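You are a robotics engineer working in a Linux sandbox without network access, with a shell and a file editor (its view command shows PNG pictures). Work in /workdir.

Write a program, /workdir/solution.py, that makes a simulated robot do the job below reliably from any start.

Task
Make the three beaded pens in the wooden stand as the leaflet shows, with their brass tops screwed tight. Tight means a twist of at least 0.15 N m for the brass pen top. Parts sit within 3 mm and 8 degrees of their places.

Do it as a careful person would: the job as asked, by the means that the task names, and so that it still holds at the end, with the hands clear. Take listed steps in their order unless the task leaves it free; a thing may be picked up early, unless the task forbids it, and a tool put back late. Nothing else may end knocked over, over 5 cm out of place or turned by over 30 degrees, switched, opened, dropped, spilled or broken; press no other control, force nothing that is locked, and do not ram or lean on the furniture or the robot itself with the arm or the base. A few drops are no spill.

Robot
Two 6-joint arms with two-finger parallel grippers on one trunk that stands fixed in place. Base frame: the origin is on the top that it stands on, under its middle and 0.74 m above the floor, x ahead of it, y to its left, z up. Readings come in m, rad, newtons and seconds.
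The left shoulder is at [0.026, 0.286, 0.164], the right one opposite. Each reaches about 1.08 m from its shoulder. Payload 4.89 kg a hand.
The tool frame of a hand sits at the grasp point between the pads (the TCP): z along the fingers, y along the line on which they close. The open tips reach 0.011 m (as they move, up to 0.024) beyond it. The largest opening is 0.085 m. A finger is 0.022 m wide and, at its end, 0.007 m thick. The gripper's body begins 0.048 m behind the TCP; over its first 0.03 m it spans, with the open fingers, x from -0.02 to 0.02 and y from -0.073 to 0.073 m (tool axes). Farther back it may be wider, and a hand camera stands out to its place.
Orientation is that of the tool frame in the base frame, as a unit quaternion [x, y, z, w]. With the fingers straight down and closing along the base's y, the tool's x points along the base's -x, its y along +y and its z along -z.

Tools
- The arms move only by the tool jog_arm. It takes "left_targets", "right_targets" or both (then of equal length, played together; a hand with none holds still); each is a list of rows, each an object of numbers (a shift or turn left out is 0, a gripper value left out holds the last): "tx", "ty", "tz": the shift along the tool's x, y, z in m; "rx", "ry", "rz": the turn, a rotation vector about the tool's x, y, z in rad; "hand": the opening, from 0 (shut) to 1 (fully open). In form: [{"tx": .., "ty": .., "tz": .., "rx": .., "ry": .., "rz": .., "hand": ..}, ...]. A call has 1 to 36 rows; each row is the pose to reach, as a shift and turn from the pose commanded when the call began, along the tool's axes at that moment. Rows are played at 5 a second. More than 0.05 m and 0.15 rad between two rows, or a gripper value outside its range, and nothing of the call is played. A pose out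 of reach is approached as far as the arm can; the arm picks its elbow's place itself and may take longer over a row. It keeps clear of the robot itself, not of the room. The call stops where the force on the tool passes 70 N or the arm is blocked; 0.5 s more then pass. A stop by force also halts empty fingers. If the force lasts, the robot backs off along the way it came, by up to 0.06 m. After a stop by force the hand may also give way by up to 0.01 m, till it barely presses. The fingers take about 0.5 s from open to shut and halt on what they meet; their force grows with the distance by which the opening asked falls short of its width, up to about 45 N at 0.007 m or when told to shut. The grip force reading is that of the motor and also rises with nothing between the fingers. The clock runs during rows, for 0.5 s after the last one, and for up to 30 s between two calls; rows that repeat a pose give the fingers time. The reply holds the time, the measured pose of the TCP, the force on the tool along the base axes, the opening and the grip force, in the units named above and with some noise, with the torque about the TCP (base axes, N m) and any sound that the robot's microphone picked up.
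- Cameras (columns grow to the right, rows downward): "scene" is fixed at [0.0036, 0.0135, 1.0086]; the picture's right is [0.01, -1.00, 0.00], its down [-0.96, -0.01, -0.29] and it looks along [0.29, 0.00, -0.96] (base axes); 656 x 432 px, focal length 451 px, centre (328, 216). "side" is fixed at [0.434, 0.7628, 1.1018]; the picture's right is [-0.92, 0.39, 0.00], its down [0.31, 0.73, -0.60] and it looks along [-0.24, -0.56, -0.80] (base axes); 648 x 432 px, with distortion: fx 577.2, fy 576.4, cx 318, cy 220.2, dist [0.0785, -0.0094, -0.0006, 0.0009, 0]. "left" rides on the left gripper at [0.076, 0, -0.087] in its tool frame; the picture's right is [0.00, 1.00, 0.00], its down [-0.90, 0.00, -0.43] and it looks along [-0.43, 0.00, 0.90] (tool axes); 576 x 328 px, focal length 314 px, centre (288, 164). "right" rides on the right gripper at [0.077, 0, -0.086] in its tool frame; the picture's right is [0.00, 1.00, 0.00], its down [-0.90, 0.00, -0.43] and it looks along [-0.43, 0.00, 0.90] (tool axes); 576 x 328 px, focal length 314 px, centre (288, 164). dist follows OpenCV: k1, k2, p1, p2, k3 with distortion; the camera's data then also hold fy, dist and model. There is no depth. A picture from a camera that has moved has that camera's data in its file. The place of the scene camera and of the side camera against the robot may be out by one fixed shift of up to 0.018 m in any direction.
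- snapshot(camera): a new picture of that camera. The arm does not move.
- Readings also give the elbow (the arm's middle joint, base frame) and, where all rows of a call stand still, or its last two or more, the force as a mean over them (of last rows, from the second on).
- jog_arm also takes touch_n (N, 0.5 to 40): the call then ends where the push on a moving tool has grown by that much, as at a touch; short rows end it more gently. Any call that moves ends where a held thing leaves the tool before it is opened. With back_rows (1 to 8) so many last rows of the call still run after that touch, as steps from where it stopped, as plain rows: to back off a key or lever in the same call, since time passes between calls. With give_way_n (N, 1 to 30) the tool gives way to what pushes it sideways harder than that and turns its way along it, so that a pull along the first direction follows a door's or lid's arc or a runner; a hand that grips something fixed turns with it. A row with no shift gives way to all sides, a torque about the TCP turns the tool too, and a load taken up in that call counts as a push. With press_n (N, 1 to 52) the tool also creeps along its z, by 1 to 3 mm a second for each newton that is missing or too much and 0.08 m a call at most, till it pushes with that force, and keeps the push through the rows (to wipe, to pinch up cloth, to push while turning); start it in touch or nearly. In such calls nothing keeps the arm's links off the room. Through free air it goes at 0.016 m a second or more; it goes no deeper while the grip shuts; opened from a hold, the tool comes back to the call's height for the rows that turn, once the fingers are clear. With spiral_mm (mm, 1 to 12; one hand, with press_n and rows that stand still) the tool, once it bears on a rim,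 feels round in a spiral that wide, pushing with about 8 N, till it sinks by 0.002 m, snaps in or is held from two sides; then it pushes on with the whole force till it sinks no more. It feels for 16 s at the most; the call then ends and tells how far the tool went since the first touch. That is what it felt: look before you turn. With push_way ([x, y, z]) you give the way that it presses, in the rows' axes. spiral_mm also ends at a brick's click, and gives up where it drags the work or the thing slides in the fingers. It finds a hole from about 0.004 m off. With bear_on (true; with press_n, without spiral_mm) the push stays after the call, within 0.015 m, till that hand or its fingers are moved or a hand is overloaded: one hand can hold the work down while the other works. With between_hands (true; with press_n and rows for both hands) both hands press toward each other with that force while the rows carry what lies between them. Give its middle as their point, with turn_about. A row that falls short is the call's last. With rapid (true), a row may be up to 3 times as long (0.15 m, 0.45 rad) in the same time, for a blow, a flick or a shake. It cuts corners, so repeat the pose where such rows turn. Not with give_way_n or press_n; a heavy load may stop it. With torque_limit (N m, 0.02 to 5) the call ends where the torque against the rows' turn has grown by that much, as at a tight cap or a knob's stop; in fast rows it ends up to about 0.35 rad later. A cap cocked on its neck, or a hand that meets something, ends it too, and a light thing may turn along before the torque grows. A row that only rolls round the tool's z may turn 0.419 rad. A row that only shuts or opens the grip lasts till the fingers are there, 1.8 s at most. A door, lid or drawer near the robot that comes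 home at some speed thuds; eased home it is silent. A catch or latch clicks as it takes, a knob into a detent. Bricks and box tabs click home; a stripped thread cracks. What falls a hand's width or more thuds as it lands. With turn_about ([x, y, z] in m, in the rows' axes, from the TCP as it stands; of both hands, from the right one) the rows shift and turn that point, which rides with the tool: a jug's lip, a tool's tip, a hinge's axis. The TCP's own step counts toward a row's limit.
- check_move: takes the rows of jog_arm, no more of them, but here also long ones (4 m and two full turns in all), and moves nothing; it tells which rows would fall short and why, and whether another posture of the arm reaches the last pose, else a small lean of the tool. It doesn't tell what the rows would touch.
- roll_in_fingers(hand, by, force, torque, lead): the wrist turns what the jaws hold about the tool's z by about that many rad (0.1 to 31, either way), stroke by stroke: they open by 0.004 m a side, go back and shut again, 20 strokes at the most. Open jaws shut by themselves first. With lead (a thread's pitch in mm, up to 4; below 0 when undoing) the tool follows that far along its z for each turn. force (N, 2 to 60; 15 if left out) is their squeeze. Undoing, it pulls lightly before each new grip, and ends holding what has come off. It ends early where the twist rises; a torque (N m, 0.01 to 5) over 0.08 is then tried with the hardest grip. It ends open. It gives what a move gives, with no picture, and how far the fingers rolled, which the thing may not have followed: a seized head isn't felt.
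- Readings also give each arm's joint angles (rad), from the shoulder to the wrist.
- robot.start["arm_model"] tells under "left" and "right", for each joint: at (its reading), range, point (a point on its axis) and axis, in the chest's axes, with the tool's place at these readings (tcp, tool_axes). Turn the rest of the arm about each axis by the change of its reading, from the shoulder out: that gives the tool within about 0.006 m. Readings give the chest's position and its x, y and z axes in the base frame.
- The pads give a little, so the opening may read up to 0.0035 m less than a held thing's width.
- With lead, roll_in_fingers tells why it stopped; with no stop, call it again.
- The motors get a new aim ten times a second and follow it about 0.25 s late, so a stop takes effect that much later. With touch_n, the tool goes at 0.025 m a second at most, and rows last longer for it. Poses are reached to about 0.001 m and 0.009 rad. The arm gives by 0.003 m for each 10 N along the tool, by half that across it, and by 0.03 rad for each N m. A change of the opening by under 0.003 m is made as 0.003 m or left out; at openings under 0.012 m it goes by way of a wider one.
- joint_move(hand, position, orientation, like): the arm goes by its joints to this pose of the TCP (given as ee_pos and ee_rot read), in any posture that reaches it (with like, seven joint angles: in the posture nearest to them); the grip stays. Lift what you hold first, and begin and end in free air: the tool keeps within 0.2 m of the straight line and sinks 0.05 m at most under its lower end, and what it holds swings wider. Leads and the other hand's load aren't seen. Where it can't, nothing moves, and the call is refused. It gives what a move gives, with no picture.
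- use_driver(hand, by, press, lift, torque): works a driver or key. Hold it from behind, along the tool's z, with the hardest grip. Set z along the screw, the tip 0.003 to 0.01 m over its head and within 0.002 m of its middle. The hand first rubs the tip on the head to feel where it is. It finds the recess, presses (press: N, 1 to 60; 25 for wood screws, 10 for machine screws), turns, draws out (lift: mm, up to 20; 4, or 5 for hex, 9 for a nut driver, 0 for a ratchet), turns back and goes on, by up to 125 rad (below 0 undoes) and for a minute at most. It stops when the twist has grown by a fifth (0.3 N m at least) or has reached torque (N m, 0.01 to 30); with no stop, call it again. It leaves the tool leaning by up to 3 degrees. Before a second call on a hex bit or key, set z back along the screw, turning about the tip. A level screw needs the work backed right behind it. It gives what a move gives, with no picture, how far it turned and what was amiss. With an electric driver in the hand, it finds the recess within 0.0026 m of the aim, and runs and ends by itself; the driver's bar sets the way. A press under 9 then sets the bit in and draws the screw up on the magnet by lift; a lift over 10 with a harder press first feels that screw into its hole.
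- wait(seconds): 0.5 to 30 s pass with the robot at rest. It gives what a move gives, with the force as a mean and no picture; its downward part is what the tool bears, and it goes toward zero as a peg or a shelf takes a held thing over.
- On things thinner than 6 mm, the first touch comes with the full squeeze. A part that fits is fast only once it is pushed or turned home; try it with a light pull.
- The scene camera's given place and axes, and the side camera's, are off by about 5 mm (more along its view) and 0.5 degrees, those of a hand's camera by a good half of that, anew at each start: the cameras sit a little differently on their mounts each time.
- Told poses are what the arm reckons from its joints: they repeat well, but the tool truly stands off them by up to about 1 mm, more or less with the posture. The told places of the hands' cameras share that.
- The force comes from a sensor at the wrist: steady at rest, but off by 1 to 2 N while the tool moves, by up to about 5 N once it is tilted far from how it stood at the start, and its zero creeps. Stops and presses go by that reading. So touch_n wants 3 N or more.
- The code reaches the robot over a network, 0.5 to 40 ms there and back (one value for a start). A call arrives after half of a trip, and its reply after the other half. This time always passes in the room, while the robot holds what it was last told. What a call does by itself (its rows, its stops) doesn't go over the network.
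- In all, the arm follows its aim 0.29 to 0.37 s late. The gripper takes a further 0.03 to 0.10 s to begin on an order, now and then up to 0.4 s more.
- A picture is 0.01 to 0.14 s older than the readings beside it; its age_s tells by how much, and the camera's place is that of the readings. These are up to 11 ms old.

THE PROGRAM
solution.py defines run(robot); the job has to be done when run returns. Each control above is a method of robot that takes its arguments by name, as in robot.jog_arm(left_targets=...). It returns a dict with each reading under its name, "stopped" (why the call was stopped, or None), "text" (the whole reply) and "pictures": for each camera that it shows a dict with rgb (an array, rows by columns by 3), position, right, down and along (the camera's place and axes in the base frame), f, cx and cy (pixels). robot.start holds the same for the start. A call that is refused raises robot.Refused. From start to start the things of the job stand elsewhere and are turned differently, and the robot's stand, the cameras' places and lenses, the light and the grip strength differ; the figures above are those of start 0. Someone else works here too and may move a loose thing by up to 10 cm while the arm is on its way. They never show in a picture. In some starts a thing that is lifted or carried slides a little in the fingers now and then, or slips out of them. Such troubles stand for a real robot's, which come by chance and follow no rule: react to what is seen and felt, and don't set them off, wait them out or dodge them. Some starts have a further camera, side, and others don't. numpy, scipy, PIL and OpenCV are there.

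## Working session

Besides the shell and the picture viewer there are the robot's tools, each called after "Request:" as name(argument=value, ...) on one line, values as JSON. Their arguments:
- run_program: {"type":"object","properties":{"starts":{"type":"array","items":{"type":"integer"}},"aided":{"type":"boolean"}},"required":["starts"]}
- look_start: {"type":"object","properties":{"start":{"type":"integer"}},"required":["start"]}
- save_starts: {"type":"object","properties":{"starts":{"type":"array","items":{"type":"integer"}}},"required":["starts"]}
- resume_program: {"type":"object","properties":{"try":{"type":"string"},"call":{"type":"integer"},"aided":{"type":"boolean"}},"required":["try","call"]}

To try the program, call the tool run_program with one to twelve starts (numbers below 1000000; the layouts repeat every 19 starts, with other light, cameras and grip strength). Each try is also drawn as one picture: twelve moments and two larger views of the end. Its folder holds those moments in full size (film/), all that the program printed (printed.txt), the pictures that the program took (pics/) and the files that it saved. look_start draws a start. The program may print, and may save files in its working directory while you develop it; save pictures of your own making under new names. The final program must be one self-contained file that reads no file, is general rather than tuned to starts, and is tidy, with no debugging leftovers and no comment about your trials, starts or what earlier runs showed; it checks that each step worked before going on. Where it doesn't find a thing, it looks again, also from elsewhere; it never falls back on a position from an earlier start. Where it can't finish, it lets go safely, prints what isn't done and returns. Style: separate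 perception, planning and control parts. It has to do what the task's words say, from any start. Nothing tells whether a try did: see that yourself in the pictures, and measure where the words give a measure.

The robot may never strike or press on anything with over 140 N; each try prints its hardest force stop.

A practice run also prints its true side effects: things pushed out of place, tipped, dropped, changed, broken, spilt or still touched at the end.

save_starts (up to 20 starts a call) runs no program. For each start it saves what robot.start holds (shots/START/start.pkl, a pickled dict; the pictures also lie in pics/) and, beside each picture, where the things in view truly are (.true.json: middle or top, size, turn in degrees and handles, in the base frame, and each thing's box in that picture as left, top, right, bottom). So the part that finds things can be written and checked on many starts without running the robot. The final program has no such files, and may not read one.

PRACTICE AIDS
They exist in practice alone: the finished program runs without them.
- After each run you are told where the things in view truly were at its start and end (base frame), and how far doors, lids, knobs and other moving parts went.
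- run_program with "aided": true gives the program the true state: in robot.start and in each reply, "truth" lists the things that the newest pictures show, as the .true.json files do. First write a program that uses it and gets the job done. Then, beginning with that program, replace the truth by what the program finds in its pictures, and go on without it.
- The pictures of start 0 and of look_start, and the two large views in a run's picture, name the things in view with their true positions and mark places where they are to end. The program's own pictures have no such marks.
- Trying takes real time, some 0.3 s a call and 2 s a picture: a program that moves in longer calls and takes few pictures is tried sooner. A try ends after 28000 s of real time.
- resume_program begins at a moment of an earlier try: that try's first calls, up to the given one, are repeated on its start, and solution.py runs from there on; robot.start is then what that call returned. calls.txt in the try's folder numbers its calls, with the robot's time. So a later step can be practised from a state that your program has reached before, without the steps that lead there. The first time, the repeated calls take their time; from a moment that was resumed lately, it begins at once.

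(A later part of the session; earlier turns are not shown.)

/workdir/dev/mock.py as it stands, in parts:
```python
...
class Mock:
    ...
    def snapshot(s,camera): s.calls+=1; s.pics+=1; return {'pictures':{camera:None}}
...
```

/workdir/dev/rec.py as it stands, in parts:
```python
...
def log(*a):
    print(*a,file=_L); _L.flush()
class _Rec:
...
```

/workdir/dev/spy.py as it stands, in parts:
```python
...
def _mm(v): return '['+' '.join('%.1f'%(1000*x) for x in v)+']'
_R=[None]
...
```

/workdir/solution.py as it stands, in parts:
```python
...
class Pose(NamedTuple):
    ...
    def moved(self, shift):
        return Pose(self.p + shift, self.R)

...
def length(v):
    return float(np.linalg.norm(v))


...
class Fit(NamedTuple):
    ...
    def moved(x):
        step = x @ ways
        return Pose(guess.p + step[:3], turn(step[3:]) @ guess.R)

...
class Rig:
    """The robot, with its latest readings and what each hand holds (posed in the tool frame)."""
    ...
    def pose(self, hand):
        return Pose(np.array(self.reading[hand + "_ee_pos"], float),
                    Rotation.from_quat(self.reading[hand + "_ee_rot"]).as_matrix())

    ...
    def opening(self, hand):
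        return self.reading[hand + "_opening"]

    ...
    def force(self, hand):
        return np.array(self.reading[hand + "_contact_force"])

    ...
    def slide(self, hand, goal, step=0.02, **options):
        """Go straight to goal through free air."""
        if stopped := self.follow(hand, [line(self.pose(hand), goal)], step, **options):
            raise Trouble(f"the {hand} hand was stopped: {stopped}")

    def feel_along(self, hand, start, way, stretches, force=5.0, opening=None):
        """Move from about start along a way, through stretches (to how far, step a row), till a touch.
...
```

View /workdir/tmp/a.png

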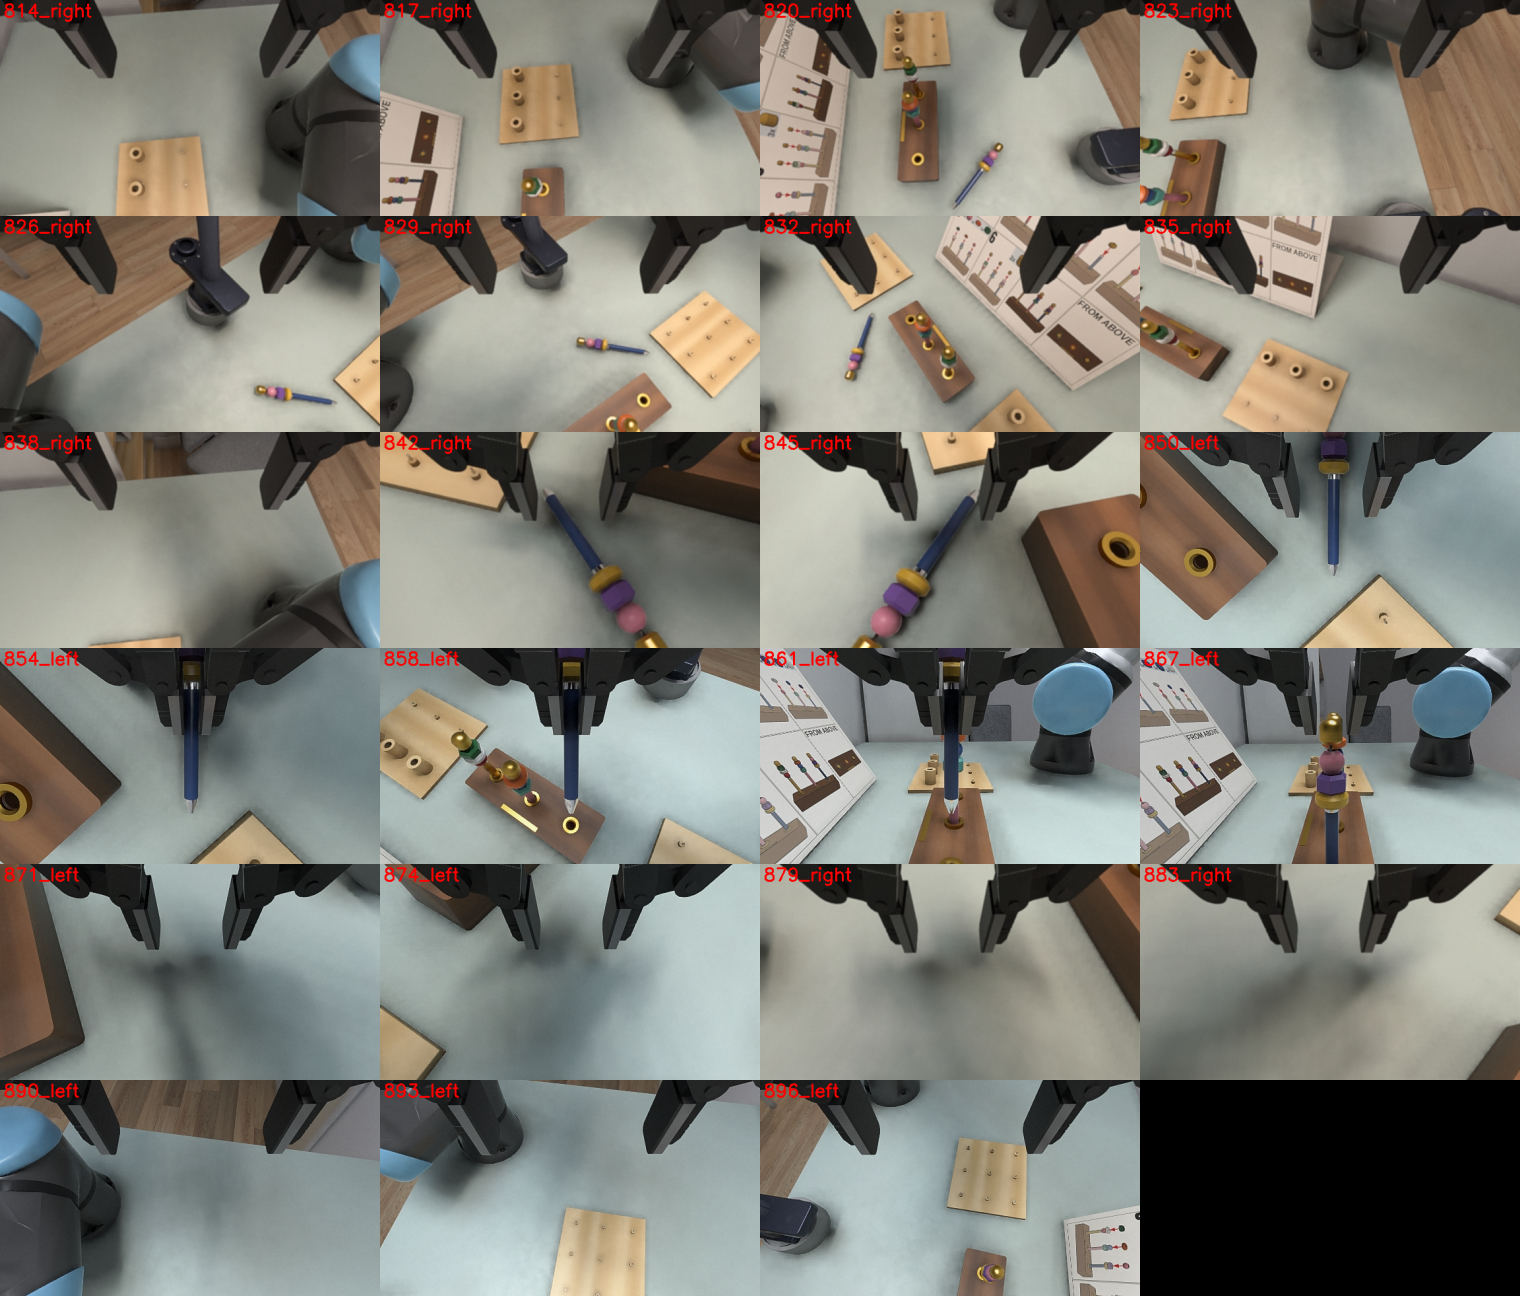

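```bash
cd /workdir; cat src/r_rig.py src/s_crew.py; cat src/b_kit.py; cat dev/build.sh; cat dev/spy.py
```

```text
# =============================================================================
# Control: the robot's calls
# =============================================================================

def as_rows(start, poses):
    """Poses as rows of jog_arm: shifts and turns from start, along its axes."""
    rows, last = [], np.zeros(3)
    for pose in poses:
        vector = turn_between(start.R, pose.R)
        if length(vector - last) > np.pi:
            vector = vector * (1 - 2 * np.pi / length(vector))
        last = vector
        values = map(float, [*start.to_local(pose.p), *vector])
        rows.append(dict(zip(("tx", "ty", "tz", "rx", "ry", "rz"), values)))
    return rows


class Rig:
    """The robot, with its latest readings and what each hand holds (posed in the tool frame)."""
    MAX_ROWS = 36
    LEAST_TURN = 0.012  # The wrist does not follow smaller turns, and asking for them only shifts the tool.

    def __init__(self, robot):
        self.robot, self.reading = robot, robot.start
        self.arms = {hand: Arm(hand, robot.start) for hand in HANDS}
        self.held = dict.fromkeys(HANDS)

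    def pose(self, hand):
        return Pose(np.array(self.reading[hand + "_ee_pos"], float),
                    Rotation.from_quat(self.reading[hand + "_ee_rot"]).as_matrix())

    def poses(self):
        return {hand: self.pose(hand) for hand in HANDS}

    def opening(self, hand):
        return self.reading[hand + "_opening"]

    def roll(self, hand):
        return self.reading[hand + "_joint angles"][-1]

    def torque(self, hand):
        return np.array(self.reading[hand + "_torque"])

    def force(self, hand):
        return np.array(self.reading[hand + "_contact_force"])

    def resting_force(self, hand):
        """The force on a hand, as a mean taken at rest."""
        self.reading = self.robot.wait(seconds=1.0)
        return np.array(self.reading[hand + "_mean force"])

    def state(self, hand):
        return HandState(self.pose(hand), self.opening(hand), load_balls(self.held[hand]))

    def feels(self, hand, kind):
        """Whether the fingers have halted as they would on a part of this kind."""
        return kind.shape.width - 0.004 < self.opening(hand) < 2 * kind.shape.radius + 0.003

    def jog(self, hand, rows, **options):
        """Play rows; returns why the call stopped early, or None."""
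        try:
            self.reading = self.robot.jog_arm(**{hand + "_targets": rows}, **options)
        except self.robot.Refused as refusal:
            raise Trouble(f"the {hand} arm refused a move: {refusal}") from refusal
        for holder, held in self.held.items():
            if held and self.opening(holder) < 0.004:
                self.held[holder] = None
                raise Trouble(f"the {held.kind.name} slipped out of the {holder} hand")
        return self.reading["stopped"]

    def play(self, hand, poses, opening=None, **options):
        """Move through poses, one a row; returns why the move stopped early, or None."""
        calls = -(-len(poses) // self.MAX_ROWS)
        for part in np.array_split(np.arange(len(poses)), calls):
            start, goals = self.pose(hand), [poses[i] for i in part]
            if all(length(turn_between(start.R, goal.R)) < self.LEAST_TURN for goal in goals):
                goals = [Pose(goal.p, start.R) for goal in goals]
            rows = as_rows(start, goals)
            if opening is not None:
                rows[0]["hand"] = min(opening / MAX_OPENING, 1.0)
            stopped = self.jog(hand, rows, **options)
            if stopped:
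                return stopped
        return None

    def follow(self, hand, legs, step=0.04, twist=0.13, **options):
        poses = [pose for leg in legs for pose in timed(leg, step, twist)]
        return self.play(hand, poses + poses[-1:], **options)

    def slide(self, hand, goal, step=0.02, **options):
        """Go straight to goal through free air."""
        if stopped := self.follow(hand, [line(self.pose(hand), goal)], step, **options):
            raise Trouble(f"the {hand} hand was stopped: {stopped}")

    def feel_along(self, hand, start, way, stretches, force=5.0, opening=None):
        """Move from about start along a way, through stretches (to how far, step a row), till a touch.

        Returns how far from start the hand has got.
        """
        marks = [0.0]
        for end, step in stretches:
            if end > marks[-1]:
                marks += list(np.linspace(marks[-1], end, int((end - marks[-1]) / step) + 2)[1:])
        self.play(hand, [start.moved(mark * way) for mark in marks + marks[-1:]], opening, touch_n=force)
        return float((self.pose(hand).p - start.p) @ way)

    def bear_down(self, hand, force):
        """Press down on what a hand touches, till that hand is next moved; whether the push came about."""
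        way = [float(share) for share in -UP @ self.pose(hand).R]
        stopped = self.jog(hand, [{"tz": 0.0}] * 6, press_n=force, push_way=way, bear_on=True)
        return not stopped and self.force(hand)[2] > force / 2

    def grip(self, hand, opening, rows=1):
        self.jog(hand, [{"hand": min(opening / MAX_OPENING, 1.0)}] * rows)

    def let_go(self, hand, opening):
        self.held[hand] = None
        self.grip(hand, opening)

    def agrees(self, hand, poses):
        """Whether the robot itself finds that the arm can pass through these poses."""
        picks = np.unique(np.linspace(0, len(poses) - 1, self.MAX_ROWS).astype(int))
        rows = as_rows(self.pose(hand), [poses[i] for i in picks])
        try:
            return "fall short" not in self.robot.check_move(**{hand + "_targets": rows})["text"]
        except self.robot.Refused:
            return False

    def shoot(self, hand):
        """A picture from a hand's camera, with where the hand and the rest of the robot were."""
        own, _ = self.arms[hand].link_balls(self.arms[hand].joints([self.pose(hand)]))
        balls = np.concatenate([own, self.arms[other(hand)].balls(self.state(other(hand)))], 1)[0]
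        return Shot(self.robot.snapshot(camera=hand)["pictures"][hand], self.pose(hand), self.opening(hand), balls)


# =============================================================================
# Control: moving among the things, and looking at them
# =============================================================================

class Crew:
    """Both arms with their cameras, and the scene that these keep up to date."""
    SAFE_HEIGHT, CLOSE_RANGE = 0.36, 0.25

    def __init__(self, robot):
        self.rig, self.scene = Rig(robot), Scene()
        self.lenses, self.rounds = {}, itertools.count()

    def room(self, hand, opening=None, skip=()):
        state = self.rig.state(hand)
        return Room(self.rig.arms, hand, state._replace(opening=opening or state.opening),
                    self.rig.state(other(hand)), obstacles_of(self.scene, skip))

    def try_going(self, hand, goals, opening=None, skip=(), onward=np.zeros(3)):
        """Go by a clear way to the first of the goals that has one, and from which the arm can also
        shift by onward. Returns that goal, or None."""
        narrower = opening if opening and opening < self.rig.opening(hand) - 0.003 else None
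        for goal, legs in self.room(hand, narrower, skip).ways(self.rig.pose(hand), goals):
            if not self.rig.agrees(hand, [pose for leg in legs for pose in leg] + line(goal, goal.moved(onward))):
                continue
            if stopped := self.rig.follow(hand, legs, opening=narrower):
                raise Trouble(f"the {hand} arm was stopped on its way: {stopped}")
            if opening and opening > self.rig.opening(hand) + 0.003:
                self.rig.grip(hand, opening)
            return goal
        return None

    def go(self, hand, goals, *how, **more):
        goal = self.try_going(hand, goals, *how, **more)
        if goal is None:
            raise NoWay(f"the {hand} arm has no clear way")
        return goal

    def park(self, hand, place=None):
        """Send a hand to a park. The other hand first leaves if it could be shut in or bars the way."""
        side, mate = self.rig.arms[hand].side, other(hand)
        place = place or parks(side)[0]
        opening = None if self.rig.held[hand] else LOOK_OPENING
        if length(self.rig.pose(hand).p - place.p) < 0.01:
            return
        if side * self.rig.pose(mate).p[1] > 0.12:
            self.try_going(mate, parks(-side))
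        if not self.try_going(hand, [place], opening):
            self.go(mate, parks(-side))
            self.go(hand, [place], opening)

    def make_room(self, hand, plan, opening, skip=()):
        """Park the other hand where plan(room) finds options for this one, and return these."""
        mate, places = self.rig.pose(other(hand)), parks(-self.rig.arms[hand].side)
        obstacles = obstacles_of(self.scene, skip)
        for place in sorted(places[:3], key=lambda place: length(place.p - mate.p) > 0.01) + places[3:]:
            if options := plan(room_beside(self.rig.arms, hand, HandState(ORIGIN, opening), obstacles, place)):
                self.park(other(hand), place)
                return options
        raise Trouble(f"the {hand} arm has no room to work")

    def look(self, hand):
        return View(self.rig.shoot(hand), self.lenses[hand], self.CLOSE_RANGE)

    def look_at(self, hand, place, taken=(), skip=()):
        """A close view of a place, from another side than that of the tool poses taken."""
        opening = None if self.rig.held[hand] else LOOK_OPENING
        room = self.room(hand, opening, skip)
        self.go(hand, look_poses(room, place, self.rig.pose(hand), taken), opening, skip)
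        return self.look(hand)

    def rise(self):
        """Lift both hands straight up, above all that stands on the table."""
        for hand in HANDS:
            pose = self.rig.pose(hand)
            if pose.p[2] < self.SAFE_HEIGHT - 0.005:
                self.rig.slide(hand, pose.at_height(self.SAFE_HEIGHT), 0.03)

    def back_off(self, hand):
        """Draw a hand back from whatever it is at; it keeps hold of a loose part."""
        pose, held = self.rig.pose(hand), self.rig.held[hand]
        if pose.p[2] > 0.22 or self.room(hand).gaps([pose])[0] > 0.02:
            return
        if not held and 0.004 < self.rig.opening(hand) < SCREW_OPENING - 0.003:
            self.rig.grip(hand, SCREW_OPENING)
        way = -pose.R[:, 2] if angle_between(pose.R[:, 2], -UP) > 0.8 and pose.p[2] > 0.05 else UP
        self.rig.follow(hand, [line(pose, pose.moved(0.06 * way))], 0.012)

    def survey(self, wide=False):
        """Look over the work place with both hands, each time from elsewhere; with wide, over the whole table."""
        round_, views = next(self.rounds), []
        for hand in sorted(HANDS, key=lambda hand: -abs(self.rig.pose(hand).p[1])):
            self.park(other(hand))
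            held, shots = self.rig.held[hand], []
            opening = None if held else MAX_OPENING
            for station in survey_poses(self.rig.arms[hand].side, round_, wide):
                if (self.room(hand, opening).clearance([station]) > Room.TRAVEL_MARGIN
                        and self.try_going(hand, [station], opening)):
                    shots.append(self.rig.shoot(hand))
            if hand not in self.lenses:
                self.lenses[hand] = calibrate(shots)
            for shot in shots:
                views.append(View(shot, self.lenses[hand]).without([held.body(shot.hand)] if held else []))
        self.scene.take_in(views)

    def looker_for(self, place, planned=()):
        """Choose a hand that sees a place from many sides, and park the other one out of its way.

        planned lists pairs of a hand and the other one's park that are to be preferred.
        """
        arms, obstacles, counts = self.rig.arms, obstacles_of(self.scene), []
        hands = sorted(HANDS, key=lambda hand: (0.3 * length(self.rig.pose(hand).p - place) - arms[hand].side * place[1]
                                                + bool(self.rig.held[hand])))
        pairs = [*planned, *((hand, park) for hand in hands for park in parks(-arms[hand].side))]
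        for hand, park in pairs:
            room = room_beside(arms, hand, HandState(ORIGIN, LOOK_OPENING), obstacles, park)
            poses = look_poses(room, place, self.rig.pose(hand))
            counts.append(len(poses) if any(room.ways(parks(arms[hand].side)[0], poses)) else 0)
            if counts[-1] >= 60:
                break
        hand, park = pairs[np.argmax(counts)]
        self.park(other(hand), park)
        return hand

    def inspect(self, thing):
        """Look at a loose thing from several sides and renew its pose; False if it is not there."""
        ways = reaches(self.rig.arms, self.scene, thing, self.rig.poses())
        hand, views = self.looker_for(thing.pose.p, [way[:2] for way in ways[:1]]), []
        while len(views) < MOST_VIEWS:
            views.append(self.look_at(hand, thing.pose.p, [view.hand for view in views]))
            self.scene.mask(views[-1])
            if len(views) == 1:
                self.scene.respot(views[0], thing)
                continue
            fit = study_loose(views, thing)
            if fit.support < 0.3:
                return False
            if fit.support > 0.55 and fit.sure:
                thing.pose = fit.pose
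                self.scene.refine_around(views, thing)
                self.scene.settle(thing)
                return True
        return False

    def find(self, kind):
        """A loose part of a kind, seen from close by."""
        for thing in [thing for thing in self.scene.loose if thing.kind == kind][:4]:
            with contextlib.suppress(NoWay):
                if self.inspect(thing):
                    return thing
            self.scene.forget(lambda other_thing: other_thing is thing)
        raise Trouble(f"the {kind.name} was not found")

    def stack_views(self, index, hand=None):
        """Ever longer lists of close views of what stands in a socket, from two sides to four."""
        place, views = self.scene.above(index, ROD_END_HEIGHT), []
        hand = hand or self.looker_for(place)
        while len(views) < MOST_VIEWS:
            views.append(self.look_at(hand, place, [view.hand for view in views]))
            if len(views) > 1:
                self.scene.confirm_stand(views)
                yield views

    def recount(self, index):
        """See how far the pen in a socket has really got."""
        stack, parts = self.scene.stacks[index], RECIPE[index]
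        stack[:] = stack or parts[:1]
        for views in self.stack_views(index):
            counts = range(min(len(stack) + 1, len(parts)), 0, -1)
            count = next((n for n in counts if last_in_place(views, self.scene.socket(index), parts[:n])), 0)
            if count >= len(stack):
                break
        stack[:] = parts[:count]


# =============================================================================
# The kit
# =============================================================================

def circle(radius, z, sides=24):
    angles = np.arange(sides) * 2 * np.pi / sides
    return np.column_stack([radius * np.cos(angles), radius * np.sin(angles), np.full(sides, z)])


def corners(half):
    return np.array(list(itertools.product((-1, 1), repeat=3))) * half


@dataclass(frozen=True)
class Shape:
    """A convex body of revolution about its z axis, around its middle, and the tilts at which it can lie."""
    profile: tuple
    width: float
    sides: int = 24
    open_ends: tuple = (1, -1)
    lies_at: tuple = (np.pi / 2,)

    @property
    def points(self):
        return np.vstack([circle(r, z, self.sides) for r, z in self.profile])

    @property
    def radius(self):
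        return max(r for r, _ in self.profile)

    @property
    def half(self):
        return max(z for _, z in self.profile)

    def reach(self, R, way):
        """How far the body, turned by R, stands out from its middle along way."""
        return float((self.points @ R.T @ way).max())


def in_mm(*profile):
    return tuple((r / 1000, z / 1000) for r, z in profile)


def mirrored(*profile):
    return in_mm(*profile, *((r, -z) for r, z in profile))


ROUND = Shape(mirrored((8.7, 0.3), (7.95, 3.1), (6.2, 5.8), (4.0, 8.0)), width=0.018, lies_at=(0.55, 1.15, 1.57))
DISC = Shape(mirrored((12.0, 2.3), (8.0, 4.2), (4.0, 5.0)), width=0.024)
FACETED = Shape(mirrored((11.2, 4.45), (8.0, 7.0)), width=0.020, sides=6)
TOP = Shape(in_mm((6.15, -8.25), (7.65, -6.7), (7.85, 3.5), (6.1, 6.8), (2.95, 8.25)), width=0.016,
            open_ends=(-1,), lies_at=(1.52, 2.15, 2.77))
BARREL = Shape(in_mm((5.0, -44.0), (5.0, 44.0)), width=0.010, open_ends=())
MOUTH_RADIUS = 0.0027


class Kind(NamedTuple):
    name: str
    colour: str
    shape: Shape


def bead(colour, form):
    shape = {"round": ROUND, "disc": DISC, "faceted": FACETED}[form]
    return Kind(f"{colour} {form} bead", colour, shape)


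def pen(colour):
    return Kind(f"{colour} pen", colour, BARREL)


BRASS_TOP = Kind("brass top", "brass", TOP)

# The stand, the boards that the kit comes on and the leaflet; their origins lie on the table.
STAND_HALF = np.array([0.100, 0.035, 0.020])
SOCKETS = np.array([[-0.065, 0, 0.041], [0, 0, 0.041], [0.065, 0, 0.041]])
RING_RADIUS = 0.011
PLATE, PLATE_HALF = np.array([0, -0.0295, 0.041]), np.array([0.030, 0.0035, 0.0005])
BOARD_HALF = np.array([0.080, 0.090, 0.004])
BEAD_PEGS = np.array(list(itertools.product((-0.055, 0, 0.055), (-0.06, 0, 0.06), [0])))
TOP_PEGS = np.array(list(itertools.product([-0.045], (-0.06, 0, 0.06), [0])))
PEN_HOLDERS = np.array(list(itertools.product([0.040], (-0.06, 0, 0.06), [0])))
COLLAR_HEIGHT, PIN_HEIGHT, HOLDER_HEIGHT = 0.013, 0.021, 0.033
PEG_PLAY = 0.0018
LEAFLET_SHEET = Pose(np.array([0.0743, 0.0, 0.1356]), turn([0.0, np.pi / 6, 0.0]))
LEAFLET_HALF = np.array([0.001, 0.210, 0.1485])
WALL_BEHIND_LEAFLET = 0.20
TABLE_SIZE = (0.78, 1.40)

# A pen from the middle of its barrel: its point, the shoulder that the beads rest on, the end of its rod.
PEN_POINT, PEN_SHOULDER, PEN_END = -0.044, 0.044, 0.091
PEN_PAINT = (-0.032, 0.040)
ROD_RADIUS = 0.0012
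SEATED_PEN_HEIGHT = 0.052
ROD_END_HEIGHT = SEATED_PEN_HEIGHT + PEN_END

# How far the rod reaches into a top that rests on it and into one that is screwed home, and the thread's pitch.
TOP_RESTS_BY, TOP_SEATS_BY = 0.002, 0.006
THREAD_PITCH = 0.00065
TIGHT_TWIST = 0.15

# The leaflet: the pens from left to right, seen from the stand's brass plate, and their parts from below.
RECIPE = (
    (pen("gold"), bead("red", "round"), bead("white", "disc"), bead("green", "faceted"), BRASS_TOP),
    (pen("pink"), bead("teal", "faceted"), bead("blue", "round"), bead("orange", "disc"), BRASS_TOP),
    (pen("navy"), bead("yellow", "disc"), bead("purple", "faceted"), bead("pink", "round"), BRASS_TOP))


#!/bin/bash
# dev/build.sh [final]
cd /workdir
if [ "$1" = final ]; then cat src/*.py > solution.py; else cat src/*.py dev/rec.py dev/spy.py $1 > solution.py; fi
python3 -c "import solution" && rm -rf __pycache__ log.txt
# ---- dev spy: logs results of perception and steps ----
def _mm(v): return '['+' '.join('%.1f'%(1000*x) for x in v)+']'
_R=[None]
def _truth(kind,near):
    r=_R[0]
    if not r or not r.truth: return None
    nm='top' if kind.shape is TOP else (('blue' if kind.colour=='navy' else kind.colour)+' beadable' if kind.shape is BARREL else kind.name)
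    c=[t for t in r.truth if nm in t['name']]
    if not c: return None
    return min(c,key=lambda t:length(np.array(t['centre'])-near))
def _err(kind,pose,up=0):
    p=pose.to_base(UP*(0.0235 if kind.shape is BARREL else 0))
    t=_truth(kind,p)
    return '' if t is None else ' ERR'+_mm(p-t['centre'])+' ttilt %s'%t.get('tilt')
def _fit(f): return '%s tilt %.1f sup %.2f hits %.0f'%(_mm(f.pose.p),np.degrees(angle_between(f.pose.R[:,2],UP)),f.support,f.hits)
def _spy(owner,name,show):
    fn=owner[name] if isinstance(owner,dict) else getattr(owner,name)
    def w(*a,**k):
        try: r=fn(*a,**k)
        except Trouble as e:
            if not getattr(e,'_l',0): log('  #%d t%.0f %s TROUBLE %s'%(_R[0].n,_R[0].t,name,e)); e._l=1
            raise
        try: s=show(r,*a,**k)
        except Exception as e: s='spyfail %r'%e
        if s is not None: log('  #%d t%.0f %s %s'%(_R[0].n,_R[0].t,name,s))
        return r
    if isinstance(owner,dict): owner[name]=w
    else: setattr(owner,name,w)
_G=globals()
_spy(_G,'study_part',lambda f,v,k,*a:'%s n%d %s%s%s'%(k.name,len(v),_fit(f),'' if f.sure else ' UNSURE',_err(k,f.pose)))
for _n in ('study_standing_pen','study_lying_pen'): _spy(_G,_n,lambda f,v,k,*a:'%s %s%s'%(k.name,_fit(f),_err(k,f.pose)))
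_spy(_G,'as_gripped',lambda h,v,t:_mm(h.pose.p)+' size_err'+_mm(h.size_error)+_err(h.kind,v.hand.carry(h.pose)))
_spy(_G,'shift_of',lambda r,v,t:'None' if r is None else _mm(r)+_err(t.kind,t.pose.moved(r)))
_spy(_G,'study_held',lambda f,v,h:'was %s now %s%s'%(_mm(h.pose.p),_fit(f),_err(h.kind,v.hand.carry(f.pose))))
_spy(_G,'study_last',lambda r,v,so,st,*a:'%s n%d %s%s'%(st[-1].name,len(v),_fit(r[0]),_err(st[-1],r[0].pose)))
_spy(_G,'study_rod',lambda r,v,so,st:'None' if r is None else 'tip '+_mm(r.to_base(PEN_END*UP))+_err(st[0],r))
_spy(_G,'fit_stand',lambda f,v,g:_fit(f)+' d'+_mm(f.pose.p-g.p))
_spy(_G,'barrel_aside',lambda r,*a:'None' if r is None else _mm(r))
_spy(_G,'reaches',lambda r,ar,sc,th,*a:'%s %d'%(th.kind.name,len(r))+(' %s cost %.1f'%(r[0].hand,r[0].grasp.cost) if r else ''))
_spy(Scene,'take_in',lambda r,s,v:'%d views; '%len(v)+', '.join('%s %s'%(t.kind.name,_mm(t.pose.p[:2])) for t in s.loose))
_spy(Rig,'feel_along',lambda r,s,h,p,w,st,*a:'%s went %.1f of %.1f z %.1f off %s F %s %s'%(h,r*1000,st[-1][0]*1000,1000*s.pose(h).p[2],_mm((s.pose(h).p-p.p-r*w)@p.R[:,:2]),s.reading[h+'_contact_force'],(s.reading['stopped'] or '')[:18]))
_spy(Rig,'agrees',lambda r,*a:None if r else 'NO')
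_spy(Picker,'take',lambda r,s,t,*a,**k:r and '%s opening %.1f'%(r,1000*s.rig.opening(r)) or 'STUCK')
_spy(Tightener,'spin',lambda r,s,h,a:None if r else 'stopped (span %.1f) z %.1f'%(a,1000*s.rig.pose(h).p[2]))
_spy(Tightener,'wring',lambda r,s,h,*a:'%.3f'%r)
_spy(Fitter,'add',lambda r,s,i:'DONE %s cpu %.0f'%(s.scene.stacks[i][-1].name,_tm.process_time()))
_spy(Tightener,'tighten',lambda r,s,i:'DONE %d'%i)
_spy(Tightener,'straighten',lambda r,s,i:'DONE %d'%i)
_spy(Tightener,'confirm',lambda r,s,i:'DONE %d'%i)
_spy(Tightener,'hold_barrel',lambda r,s,i:'%s span %.1f'%(r.holder,r.yaws[0]-r.yaws[1]))
_spy(Crew,'recount',lambda r,s,i:'%d -> %d'%(i,len(s.scene.stacks[i])))
_spy(Picker,'set_down',lambda *a:'')
_spy(Job,'regroup',lambda *a:'')
_spy(Crew,'survey',lambda *a,**k:None)
_spy(Rig,'jog',lambda r,s,h,rows,**k:'STOP '+s.reading['text'].split('\n')[-1][:200]+' | '+str(r)[:150] if (r and not k) or 'out of reach' in s.reading['text'] or 'heard' in s.reading['text'] else None)
_spy(Room,'detours',lambda *a:'')
_run=run
def run(robot):
    _R[0]=_Rec(robot)
    try: _run(_R[0])
    except Exception: log(_tb.format_exc()); print(_tb.format_exc()[-300:])
    log('END calls %d t %.0f'%(_R[0].n,_R[0].t))
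_spy(Rig,'resting_force',lambda r,s,h:'%s %s z %.1f op %.1f'%(h,r,1000*s.pose(h).p[2],1000*s.opening(h)))
_spy(Rig,'bear_down',lambda r,s,h,f:'%s F %s z %.1f %s'%(h,s.reading[h+'_contact_force'],1000*s.pose(h).p[2],s.reading['stopped']))
_spy(Picker,'pull_off',lambda r,*a:'CAME' if r else 'STILL STUCK')
_spy(Scene,'seems_stuck',lambda r,s,t:'%s %s mouth off %.1f z %.1f tilt %.0f'%(r,t.kind.name,1000*s.off_peg(t.pose.to_base(-t.kind.shape.half*UP)),1000*t.pose.p[2],np.degrees(t.tilt)) if t.kind.shape is not BARREL and s.on_peg(t.pose.p) else None)
_spy(Picker,'weigh',lambda r,*a:'%.2f'%r)
```

```bash
cd /workdir
grep -h "feel_along.* of 7.5 " runs/03[34]_*/log.txt | awk '{print $6}' | sort -n | tr '\n' ' '; echo; grep -h "feel_along.* of 7.5 " runs/03[34]_*/log.txt | head -8; sed -n 1,400p src/f_close.py | grep -n "^def " ; sed -n '/^def study_last/,/^def study_rod/p' src/f_close.py; sed -n '/^def study_rod/,/^def study_top/p' src/f_close.py;  cat dev/rec.py
```

```text
3.6 3.7 5.2 5.2 5.6 5.6 5.7 5.8 5.9 5.9 5.9 6.0 6.0 6.0 6.1 6.1 6.1 6.1 6.1 6.1 6.2 6.2 6.2 6.2 6.2 6.2 6.2 6.2 6.2 6.2 6.2 6.2 6.3 6.3 6.3 6.3 6.3 6.4 6.4 6.4 6.4 6.4 6.4 6.4 6.4 6.4 6.4 6.4 6.4 6.4 6.5 6.5 6.5 6.5 6.5 6.5 6.5 6.5 6.5 6.5 6.5 6.5 6.6 6.6 6.6 6.6 6.6 6.6 6.7 6.7 6.7 6.8 6.8 6.9 
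  #466 t772 feel_along left went 6.5 of 7.5 z 167.0 off [-0.0 -0.3] F [0.2, 0.2, 3.1] 
  #495 t817 feel_along right went 6.6 of 7.5 z 167.3 off [-0.5 0.4] F [0.0, 0.3, 2.3] 
  #524 t862 feel_along left went 6.3 of 7.5 z 167.2 off [-0.3 -0.3] F [0.0, 0.0, 2.7] 
  #544 t899 feel_along right went 6.4 of 7.5 z 166.8 off [0.3 0.0] F [0.3, 0.0, 2.9] 
  #625 t1030 feel_along right went 6.4 of 7.5 z 167.2 off [0.7 0.3] F [0.6, 0.0, 1.9] 
  #654 t1073 feel_along left went 3.6 of 7.5 z 169.2 off [1.1 0.8] F [-1.2, 0.7, 1.3] stopped in row 8 (
  #658 t1079 feel_along left went 3.7 of 7.5 z 169.1 off [0.6 0.5] F [-0.8, 0.8, 1.5] stopped in row 9 (
  #662 t1086 feel_along left went 5.8 of 7.5 z 167.1 off [-0.6 -0.1] F [-0.8, 0.1, 2.9] 
12:def facing_ends(view, shape, pose):
17:def part_traces(views, kind, mouths=True):
32:def mouth_seen(views, shape, pose):
38:def crease_merit(view, pose):
51:def likeliest_top(views, fits):
59:def resting_attitudes(shape):
69:def study_part(views, kind, place):
84:def side_trace(view, pose, radius, low, high, inside):
95:def end_trace(view, pose, inside):
104:def paint_traces(views, kind, sides=True):
115:def fit_barrel(views, kind, guess, stretch, ways, reaches):
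130:def fit_rod(views, guess, low, ways, reaches):
136:def study_standing_pen(views, kind, guess):
143:def rod_contrast(views, pose):
154:def study_lying_pen(views, kind, guess):
162:def study_loose(views, thing):
169:def shift_of(view, thing):
182:def spins_of(shape):
186:def fit_held_part(views, held, shifts):
197:def fit_held_pen(view, held):
209:def as_gripped(view, thing):
222:def study_held(view, held):
233:def study_stacked(views, kind, place, depth_doubt=0.0005):
241:def stack_height(beads):
246:def study_seated(views, socket, kind, bare):
253:def lean_toward(socket, point):
258:def study_last(views, socket, stack, depth_doubt=0.0005):
270:def last_in_place(views, socket, stack):
275:def beads_in_place(views, socket, stack):
280:def study_rod(views, socket, stack):
291:def study_top(views, socket, stack):
297:def barrel_aside(view, kind, place):
def study_last(views, socket, stack, depth_doubt=0.0005):
    """The fit of the last part of a stack, and the height on the pen at which its middle belongs."""
    fit = study_seated(views, socket, stack[0], len(stack) == 1)
    if len(stack) == 1:
        rod = fit_rod(views, fit.pose, BARE_ROD, freedom([0.001, 0.001, 0]), (5, 3, 2))
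        clearer = max(fit, rod, key=support_of) if rod.support > 0.15 else rod  # An empty socket looks like a barrel.
        return clearer._replace(pose=rod.pose), 0.0
    last = stack[-1].shape
    height = PEN_END - TOP_RESTS_BY + last.half if last is TOP else stack_height(stack[1:]) - last.half
    return study_stacked(views, stack[-1], fit.pose.to_base(height * UP), depth_doubt), height


def last_in_place(views, socket, stack):
    fit, _ = study_last(views, socket, stack, 0.003 if stack[-1].shape is TOP else 0.0005)
    return fit.support > 0.4 and fit.hits > 6


def beads_in_place(views, socket, stack):
    """Whether the uppermost bead of a finished pen, half hidden by the top, sits as high as the others hold it."""
    return study_last(views, socket, stack[:-1])[0].support > 0.25


def study_rod(views, socket, stack):
def study_rod(views, socket, stack):
    """The pose of a pen with its beads in the stand; None if it is not seen there."""
    fit, height = study_last(views, socket, stack)
    if fit.support < 0.3:
        return None
    if not height:
        return fit.pose
    R, low = lean_toward(socket, fit.pose.p), min(stack_height(stack[1:]) + 0.006, PEN_END - 0.005)
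    return fit_rod(views, Pose(fit.pose.p - R @ (height * UP), R), low, freedom([0.0004, 0.0004, 0]), (2, 2)).pose


def study_top(views, socket, stack):


# ---- dev recorder ----
import pickle as _pk, time as _tm, traceback as _tb
_L=open('log.txt','w')
def log(*a):
    print(*a,file=_L); _L.flush()
class _Rec:
    def __init__(s,r):
        s._r=r; s.Refused=r.Refused; s.start=dict(r.start); s.f=open('rec.pkl','wb'); s.n=0; s.truth=None
        s._save('start',{},s.start)
    def _save(s,name,kw,rep):
        d=dict(rep)
        if d.get('truth'): s.truth=d['truth']
        s.t=d.get('time',getattr(s,'t',0))
        d['pictures']={c:{**p,'rgb':cv2.imencode('.png',p['rgb'])[1]} for c,p in rep.get('pictures',{}).items() if name!='start'}
        _pk.dump((name,kw,d),s.f); s.f.flush()
    def __getattr__(s,name):
        fn=getattr(s._r,name)
        def call(**kw):
            s.n+=1
            try: rep=fn(**kw)
            except s.Refused as e:
                _pk.dump((name,kw,str(e)),s.f); log('REFUSED',name,e); raise
            s._save(name,kw,rep); return rep
        return call
```

```bash
cd /workdir; for d in runs/036_*; do echo "$d: $(grep -c snapshot $d/calls.txt) pics; longest jog runs: $(awk '{if($4=="jog_arm"||$4=="wait"){n++} else {if(n>9) printf "%d@%d ", n,$1; n=0}}' $d/calls.txt)"; done; cat runs/036_start163/pics/661_right.json; cat dev/e20.py | head -50
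```

```text
runs/036_start152: 132 pics; longest jog runs: 54@545 139@705 49@772 
runs/036_start153: 132 pics; longest jog runs: 55@543 55@616 55@689 
runs/036_start155: 147 pics; longest jog runs: 54@613 54@685 88@793 
runs/036_start156: 138 pics; longest jog runs: 55@589 54@661 54@736 
runs/036_start157: 136 pics; longest jog runs: 54@584 55@657 54@732 
runs/036_start158: 146 pics; longest jog runs: 30@153 54@626 54@698 45@762 
runs/036_start159: 132 pics; longest jog runs: 88@569 89@677 54@752 
runs/036_start160: 142 pics; longest jog runs: 11@249 54@581 55@656 55@729 
runs/036_start163: 254 pics; longest jog runs: 26@269 19@538 29@640 54@1058 72@1149 55@1225 
runs/036_start165: 140 pics; longest jog runs: 44@570 51@640 49@710 
runs/036_start168: 153 pics; longest jog runs: 49@643 55@716 47@784 
runs/036_start169: 132 pics; longest jog runs: 88@560 54@632 55@706 
{"position": [0.3798, 0.04, 0.2802], "right": [0.8695, -0.4938, 0.0015], "down": [-0.4471, -0.7859, 0.4271], "along": [-0.2098, -0.3721, -0.9042], "f": 313.9, "cx": 288.0, "cy": 164.0, "age_s": 0.105}
RECIPE=tuple((p[0],BRASS_TOP) for p in RECIPE)
Tightener.confirm=Tightener.straighten=lambda *a:None
_IDX=[0]; _ti=Tightener.tighten
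def _ti2(s,i): _IDX[0]=i; return _ti(s,i)
Tightener.tighten=_ti2
def _rel(self,hand):
    p=self.scene.above(_IDX[0],.1); top=pen=None
    for cam in (other(hand),hand,'scene'):
        T=self.rig.robot.snapshot(camera=cam)['truth']
        near=[t for t in T if length(np.array(t['centre'][:2])-p[:2])<.01]
        top=next((t for t in near if 'top' in t['name']),top); pen=next((t for t in near if 'beadable' in t['name']),pen)
        if top and pen: return 'top %4.0f pen %4.0f rel %4.0f'%(top['yaw'],pen['yaw'],(pen['yaw']-top['yaw'])%360)
    return 'unseen'
_sc=Tightener.screw
def _screw(self,hand,start,span):
    rig=self.rig; _sc(self,hand,start,span); log('EXP pen',_IDX[0],'after standard',_rel(self,hand))
    roll0=rig.roll(hand)
    def stroke(tag,calls,**kw):
        idle=rig.torque(hand); r0=rig.roll(hand); p0=rig.pose(hand); self.grip_top(hand); T=[]
        for rows in calls:
            st=rig.jog(hand,rows,**kw); T.append('%.0f%s'%(100*(idle-rig.torque(hand))@rig.pose(hand).R[:,2],'!' if st else ''))
        a=abs(rig.roll(hand)-r0); F=rig.force(hand); rig.grip(hand,SCREW_OPENING)
        log('EXP',tag,'turned %.0f'%np.degrees(a),_rel(self,hand),'T',' '.join(T),'Fz %.0f'%F[2])
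        rig.jog(hand,[{"rz": float(m)} for m in np.linspace(0,-a,int(a/.4)+2)[1:]]); rig.play(hand,[p0]*3)
    ramp=lambda step,n,**k:[{'rz':step*(i+1),**k} for i in range(n)]
    sp=min(span,1.6)
    stroke('slow',[ramp(.04,int(sp/.04*.6))])
    stroke('medium',[ramp(.15,int(sp/.15))])
    stroke('fast',[ramp(.4,int(sp/.4))])
    stroke('fast limit .22',[ramp(.4,int(sp/.4))],torque_limit=.22)
    stroke('press 1.5mm static',[[{'tz':.0015}]*2]+[[{'rz':.08,'tz':.0001}]*3]*8)
    try: stroke('rapid',[ramp(.44,int(sp/.44))],rapid=True)
    except Trouble as e: log('EXP',e); rig.grip(hand,SCREW_OPENING)
Tightener.screw=_screw
```

```bash
cd /workdir; cp solution.py tmp/final_036.py; cat > dev/e21.py <<'E'
def run(robot):
    R=_R[0]=_Rec(robot); rig=Rig(R); hand='right'
    def show(tag):
        T=R.snapshot(camera=hand)['truth']; p=rig.pose(hand)
        near=[t for t in T if length(np.array(t['centre'][:2])-p.p[:2])<.03]
        log(tag,'tcp',_mm(p.p),'op %.1f'%(1000*rig.opening(hand)),'F',rig.force(hand),'|','; '.join('%s %s tilt %s'%(t['name'],_mm(t['centre']),t.get('tilt')) for t in near if any(w in t['name'] for w in ('top','beadable','pink round'))))
    try:
        s0=rig.pose(hand); axis=-s0.R[:,2]; log('axis',axis); show('start')
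        stretches=[(0.006,0.0012),(0.002,0.005),(0.0075,0.0012)]
        for aside in ((0,0),(1,0),(-1,0),(0,1),(0,-1),(2,0),(-2,0)):
            start=s0.moved(s0.R@np.array([*aside,0])*0.0012)
            if aside!=(0,0):
                rig.slide(hand,s0.moved(0.007*axis)); show(' lifted')
                rig.slide(hand,start)
            went=rig.feel_along(hand,start,-axis,stretches,4.0); log(rig.reading['text'][-300:]); show('%s went %.1f'%(aside,1000*went-4))
            rig.slide(hand,start)
        rig.slide(hand,s0.moved(0.007*axis)); show(' lifted')
    except Exception: log(_tb.format_exc())
E
dev/build.sh dev/e21.py; sed -n 606,616p runs/036_start163/calls.txt
```

```text
606 987.4 s jog_arm
607 987.4 s snapshot
608 987.5 s check_move
609 991.7 s jog_arm
610 991.7 s snapshot
611 993.5 s jog_arm
612 995.0 s jog_arm
613 997.2 s jog_arm
614 998.6 s jog_arm
615 1000.0 s jog_arm
616 1001.4 s jog_arm
```

Request:
resume_program(try="036_start163", call=612, aided=true)

```text
start 163: the program ran to its end; ended at 1040 s after 42 calls; force stops 0; side effects: pn top1 is still touched; picture: runs/037_start163/film.png
truly, at the start (base frame, m): wooden pen stand middle [0.342, -0.093, 0.02], turned 90.0 degrees; red round bead middle [0.343, 0.19, 0.016], turned 87.0 degrees; white disc bead middle [0.405, 0.12, 0.018], turned -90.0 degrees; green faceted bead middle [0.273, 0.308, 0.007], turned 168.0 degrees; gold beadable pen middle [0.39, -0.4, 0.075], turned -90.0 degrees; teal faceted bead middle [0.493, 0.274, 0.007], turned 53.0 degrees; blue round bead middle [0.298, 0.239, 0.021], turned -128.0 degrees; orange disc bead middle [0.405, 0.18, 0.018], turned -90.0 degrees; pink beadable pen middle [0.39, -0.28, 0.075], turned -90.0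 degrees; yellow disc bead middle [0.295, 0.18, 0.018], turned -90.0 degrees; purple faceted bead middle [0.275, 0.055, 0.007], turned 108.0 degrees; pink round bead middle [0.353, 0.147, 0.016], turned -96.0 degrees; blue beadable pen middle [0.39, -0.34, 0.075], turned -90.0 degrees; brass pen top middle [0.232, -0.375, 0.008], turned 85.0 degrees; brass pen top middle [0.307, -0.284, 0.022], turned 65.0 degrees; brass pen top middle [0.335, -0.34, 0.016], turned 13.0 degrees
truly, at the end (base frame, m): wooden pen stand middle [0.342, -0.093, 0.02], turned 90.0 degrees; red round bead middle [0.342, -0.158, 0.104], turned 49.0 degrees; white disc bead middle [0.342, -0.158, 0.117], turned -48.0 degrees; green faceted bead middle [0.341, -0.158, 0.129], turned 145.0 degrees; gold beadable pen middle [0.341, -0.158, 0.075], turned -43.0 degrees; teal faceted bead middle [0.343, -0.093, 0.103], turned 60.0 degrees; blue round bead middle [0.342, -0.093, 0.118], turned 145.0 degrees; orange disc bead middle [0.343, -0.093, 0.131], turned -120.0 degrees; pink beadable pen middle [0.342, -0.093, 0.075], turned -90.0 degrees; yellow disc bead middle [0.343, -0.028, 0.113], turned -72.0 degrees; purple faceted bead middle [0.342, -0.028, 0.125], turned 99.0 degrees; pink round bead middle [0.342, -0.029, 0.14], turned -99.0 degrees; blue beadable pen middle [0.342, -0.028, 0.087], turned -39.0 degrees; brass pen top middle [0.342, -0.093, 0.149], turned 106.0 degrees; brass pen top middle [0.342, -0.028, 0.161], turned -96.0 degrees; brass pen top middle [0.341, -0.158, 0.149], turned 42.0 degrees
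```

```bash
cd /workdir; cut -c1-420 runs/037_start163/log.txt | head -60
```

```text
axis [0.00740539 0.01119517 0.99990991]
start tcp [342.6 -26.6 174.0] op 15.7 F [ 0.9  0.1 -0.4] | pink round bead [343.0 -28.0 128.0] tilt 0; blue beadable pen [342.0 -28.0 75.0] tilt 0; brass pen top [342.0 -28.0 154.0] tilt 5
  #2 t997 feel_along right went 4.3 of 7.5 z 169.7 off [0.5 0.1] F [0.9, 0.1, 0.2] stopped in row 9 (
 -5.76]
chest position: [-0.0, 0.0, 0.164]
chest axes: [[1.0, 0.0, 0.0], [0.0, 1.0, 0.0], [0.0, 0.0, 1.0]]
head pan, tilt: [-0.122, 1.051]
stopped in row 9 (right hand): the force on the tool changed by as much as was asked; the commanded pose now lies on the row's line, as far along as the tool got
(0, 0) went 0.3 tcp [342.9 -26.3 169.7] op 15.7 F [0.9 0.1 0.2] | pink round bead [342.0 -28.0 128.0] tilt 0; blue beadable pen [342.0 -28.0 75.0] tilt 0; brass pen top [342.0 -28.0 150.0] tilt 5
 lifted tcp [342.5 -27.1 180.7] op 15.7 F [ 0.4  0.1 -1.1] | pink round bead [342.0 -28.0 128.0] tilt 0; blue beadable pen [342.0 -28.0 75.0] tilt 0; brass pen top [342.0 -28.0 160.0] tilt 5
  #8 t1004 feel_along right went 4.6 of 7.5 z 169.4 off [-0.6 0.1] F [0.8, -0.4, -0.8] stopped in row 8 (
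 -5.76]
chest position: [-0.0, 0.0, 0.164]
chest axes: [[1.0, 0.0, 0.0], [0.0, 1.0, 0.0], [0.0, 0.0, 1.0]]
head pan, tilt: [-0.122, 1.051]
stopped in row 8 (right hand): the force on the tool changed by as much as was asked; the commanded pose now lies on the row's line, as far along as the tool got
(1, 0) went 0.6 tcp [343.0 -26.2 169.4] op 15.7 F [ 0.8 -0.4 -0.8] | pink round bead [343.0 -28.0 128.0] tilt 0; blue beadable pen [342.0 -27.0 75.0] tilt 0; brass pen top [342.0 -27.0 149.0] tilt 0
 lifted tcp [342.8 -26.9 181.2] op 15.7 F [ 0.9  0.6 -1.2] | pink round bead [342.0 -29.0 140.0] tilt 0; blue beadable pen [342.0 -28.0 87.0] tilt 0; brass pen top [342.0 -28.0 161.0] tilt 0
  #14 t1011 feel_along right went 4.8 of 7.5 z 169.2 off [0.2 -0.2] F [1.3, 0.1, 0.7] stopped in row 10 
-5.76]
chest position: [-0.0, 0.0, 0.164]
chest axes: [[1.0, 0.0, 0.0], [0.0, 1.0, 0.0], [0.0, 0.0, 1.0]]
head pan, tilt: [-0.122, 1.051]
stopped in row 10 (right hand): the force on the tool changed by as much as was asked; the commanded pose now lies on the row's line, as far along as the tool got
(-1, 0) went 0.8 tcp [341.9 -27.4 169.2] op 15.7 F [1.3 0.1 0.7] | pink round bead [342.0 -29.0 128.0] tilt 0; blue beadable pen [342.0 -28.0 75.0] tilt 0; brass pen top [341.0 -29.0 149.0] tilt 0
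 lifted tcp [342.6 -27.0 181.4] op 15.7 F [ 1.   0.2 -1.4] | pink round bead [342.0 -29.0 140.0] tilt 0; blue beadable pen [342.0 -28.0 87.0] tilt 0; brass pen top [342.0 -28.0 161.0] tilt 0
  #20 t1017 feel_along right went 4.8 of 7.5 z 169.2 off [0.3 -0.3] F [0.1, 0.2, 0.2] stopped in row 9 (
 -5.76]
chest position: [-0.0, 0.0, 0.164]
chest axes: [[1.0, 0.0, 0.0], [0.0, 1.0, 0.0], [0.0, 0.0, 1.0]]
head pan, tilt: [-0.122, 1.051]
stopped in row 9 (right hand): the force on the tool changed by as much as was asked; the commanded pose now lies on the row's line, as far along as the tool got
(0, 1) went 0.8 tcp [343.5 -26.9 169.2] op 15.7 F [0.1 0.2 0.2] | pink round bead [343.0 -29.0 128.0] tilt 0; blue beadable pen [343.0 -28.0 75.0] tilt 0; brass pen top [343.0 -28.0 149.0] tilt 0
 lifted tcp [342.5 -26.8 181.3] op 15.7 F [ 0.9  0.2 -0.9] | pink round bead [342.0 -29.0 140.0] tilt 0; blue beadable pen [342.0 -28.0 87.0] tilt 0; brass pen top [342.0 -28.0 161.0] tilt 0
  #26 t1024 feel_along right went 4.8 of 7.5 z 169.2 off [-0.1 0.1] F [1.8, 0.0, 0.3] stopped in row 9 (
 -5.76]
chest position: [-0.0, 0.0, 0.164]
chest axes: [[1.0, 0.0, 0.0], [0.0, 1.0, 0.0], [0.0, 0.0, 1.0]]
head pan, tilt: [-0.122, 1.051]
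stopped in row 9 (right hand): the force on the tool changed by as much as was asked; the commanded pose now lies on the row's line, as far along as the tool got
(0, -1) went 0.8 tcp [341.6 -26.2 169.2] op 15.7 F [1.8 0.  0.3] | pink round bead [341.0 -28.0 128.0] tilt 0; blue beadable pen [342.0 -28.0 75.0] tilt 0; brass pen top [341.0 -28.0 149.0] tilt 0
 lifted tcp [342.3 -26.4 180.9] op 15.7 F [ 1.  -0.3 -1.2] | pink round bead [342.0 -28.0 140.0] tilt 0; blue beadable pen [342.0 -27.0 87.0] tilt 0; brass pen top [342.0 -27.0 161.0] tilt 0
  #32 t1030 feel_along right went 4.7 of 7.5 z 169.3 off [-0.0 0.2] F [0.5, 0.1, 0.3] stopped in row 8 (
 -5.76]
chest position: [-0.0, 0.0, 0.164]
chest axes: [[1.0, 0.0, 0.0], [0.0, 1.0, 0.0], [0.0, 0.0, 1.0]]
head pan, tilt: [-0.122, 1.051]
stopped in row 8 (right hand): the force on the tool changed by as much as was asked; the commanded pose now lies on the row's line, as far along as the tool got
(2, 0) went 0.7 tcp [343.9 -24.7 169.3] op 15.7 F [0.5 0.1 0.3] | pink round bead [343.0 -27.0 128.0] tilt 1; blue beadable pen [343.0 -27.0 75.0] tilt 1; brass pen top [343.0 -26.0 149.0] tilt 1
 lifted tcp [343.1 -26.0 180.4] op 15.7 F [ 0.8  1.1 -1. ] | pink round bead [343.0 -28.0 139.0] tilt 0; blue beadable pen [342.0 -28.0 86.0] tilt 0; brass pen top [342.0 -27.0 160.0] tilt 1
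  #38 t1037 feel_along right went 4.7 of 7.5 z 169.3 off [0.3 0.5] F [1.1, 0.8, 0.4] stopped in row 8 (
 -5.76]
chest position: [-0.0, 0.0, 0.164]
chest axes: [[1.0, 0.0, 0.0], [0.0, 1.0, 0.0], [0.0, 0.0, 1.0]]
head pan, tilt: [-0.122, 1.051]
stopped in row 8 (right hand): the force on the tool changed by as much as was asked; the commanded pose now lies on the row's line, as far along as the tool got
(-2, 0) went 0.7 tcp [341.9 -28.7 169.3] op 15.7 F [1.1 0.8 0.4] | pink round bead [342.0 -30.0 128.0] tilt 1; blue beadable pen [342.0 -29.0 75.0] tilt 1; brass pen top [341.0 -30.0 149.0] tilt 1
 lifted tcp [342.5 -26.9 181.1] op 15.7 F [ 0.5 -0.2 -0.9] | pink round bead [342.0 -29.0 140.0] tilt 1; blue beadable pen [342.0 -28.0 87.0] tilt 1; brass pen top [342.0 -28.0 161.0] tilt 1
```

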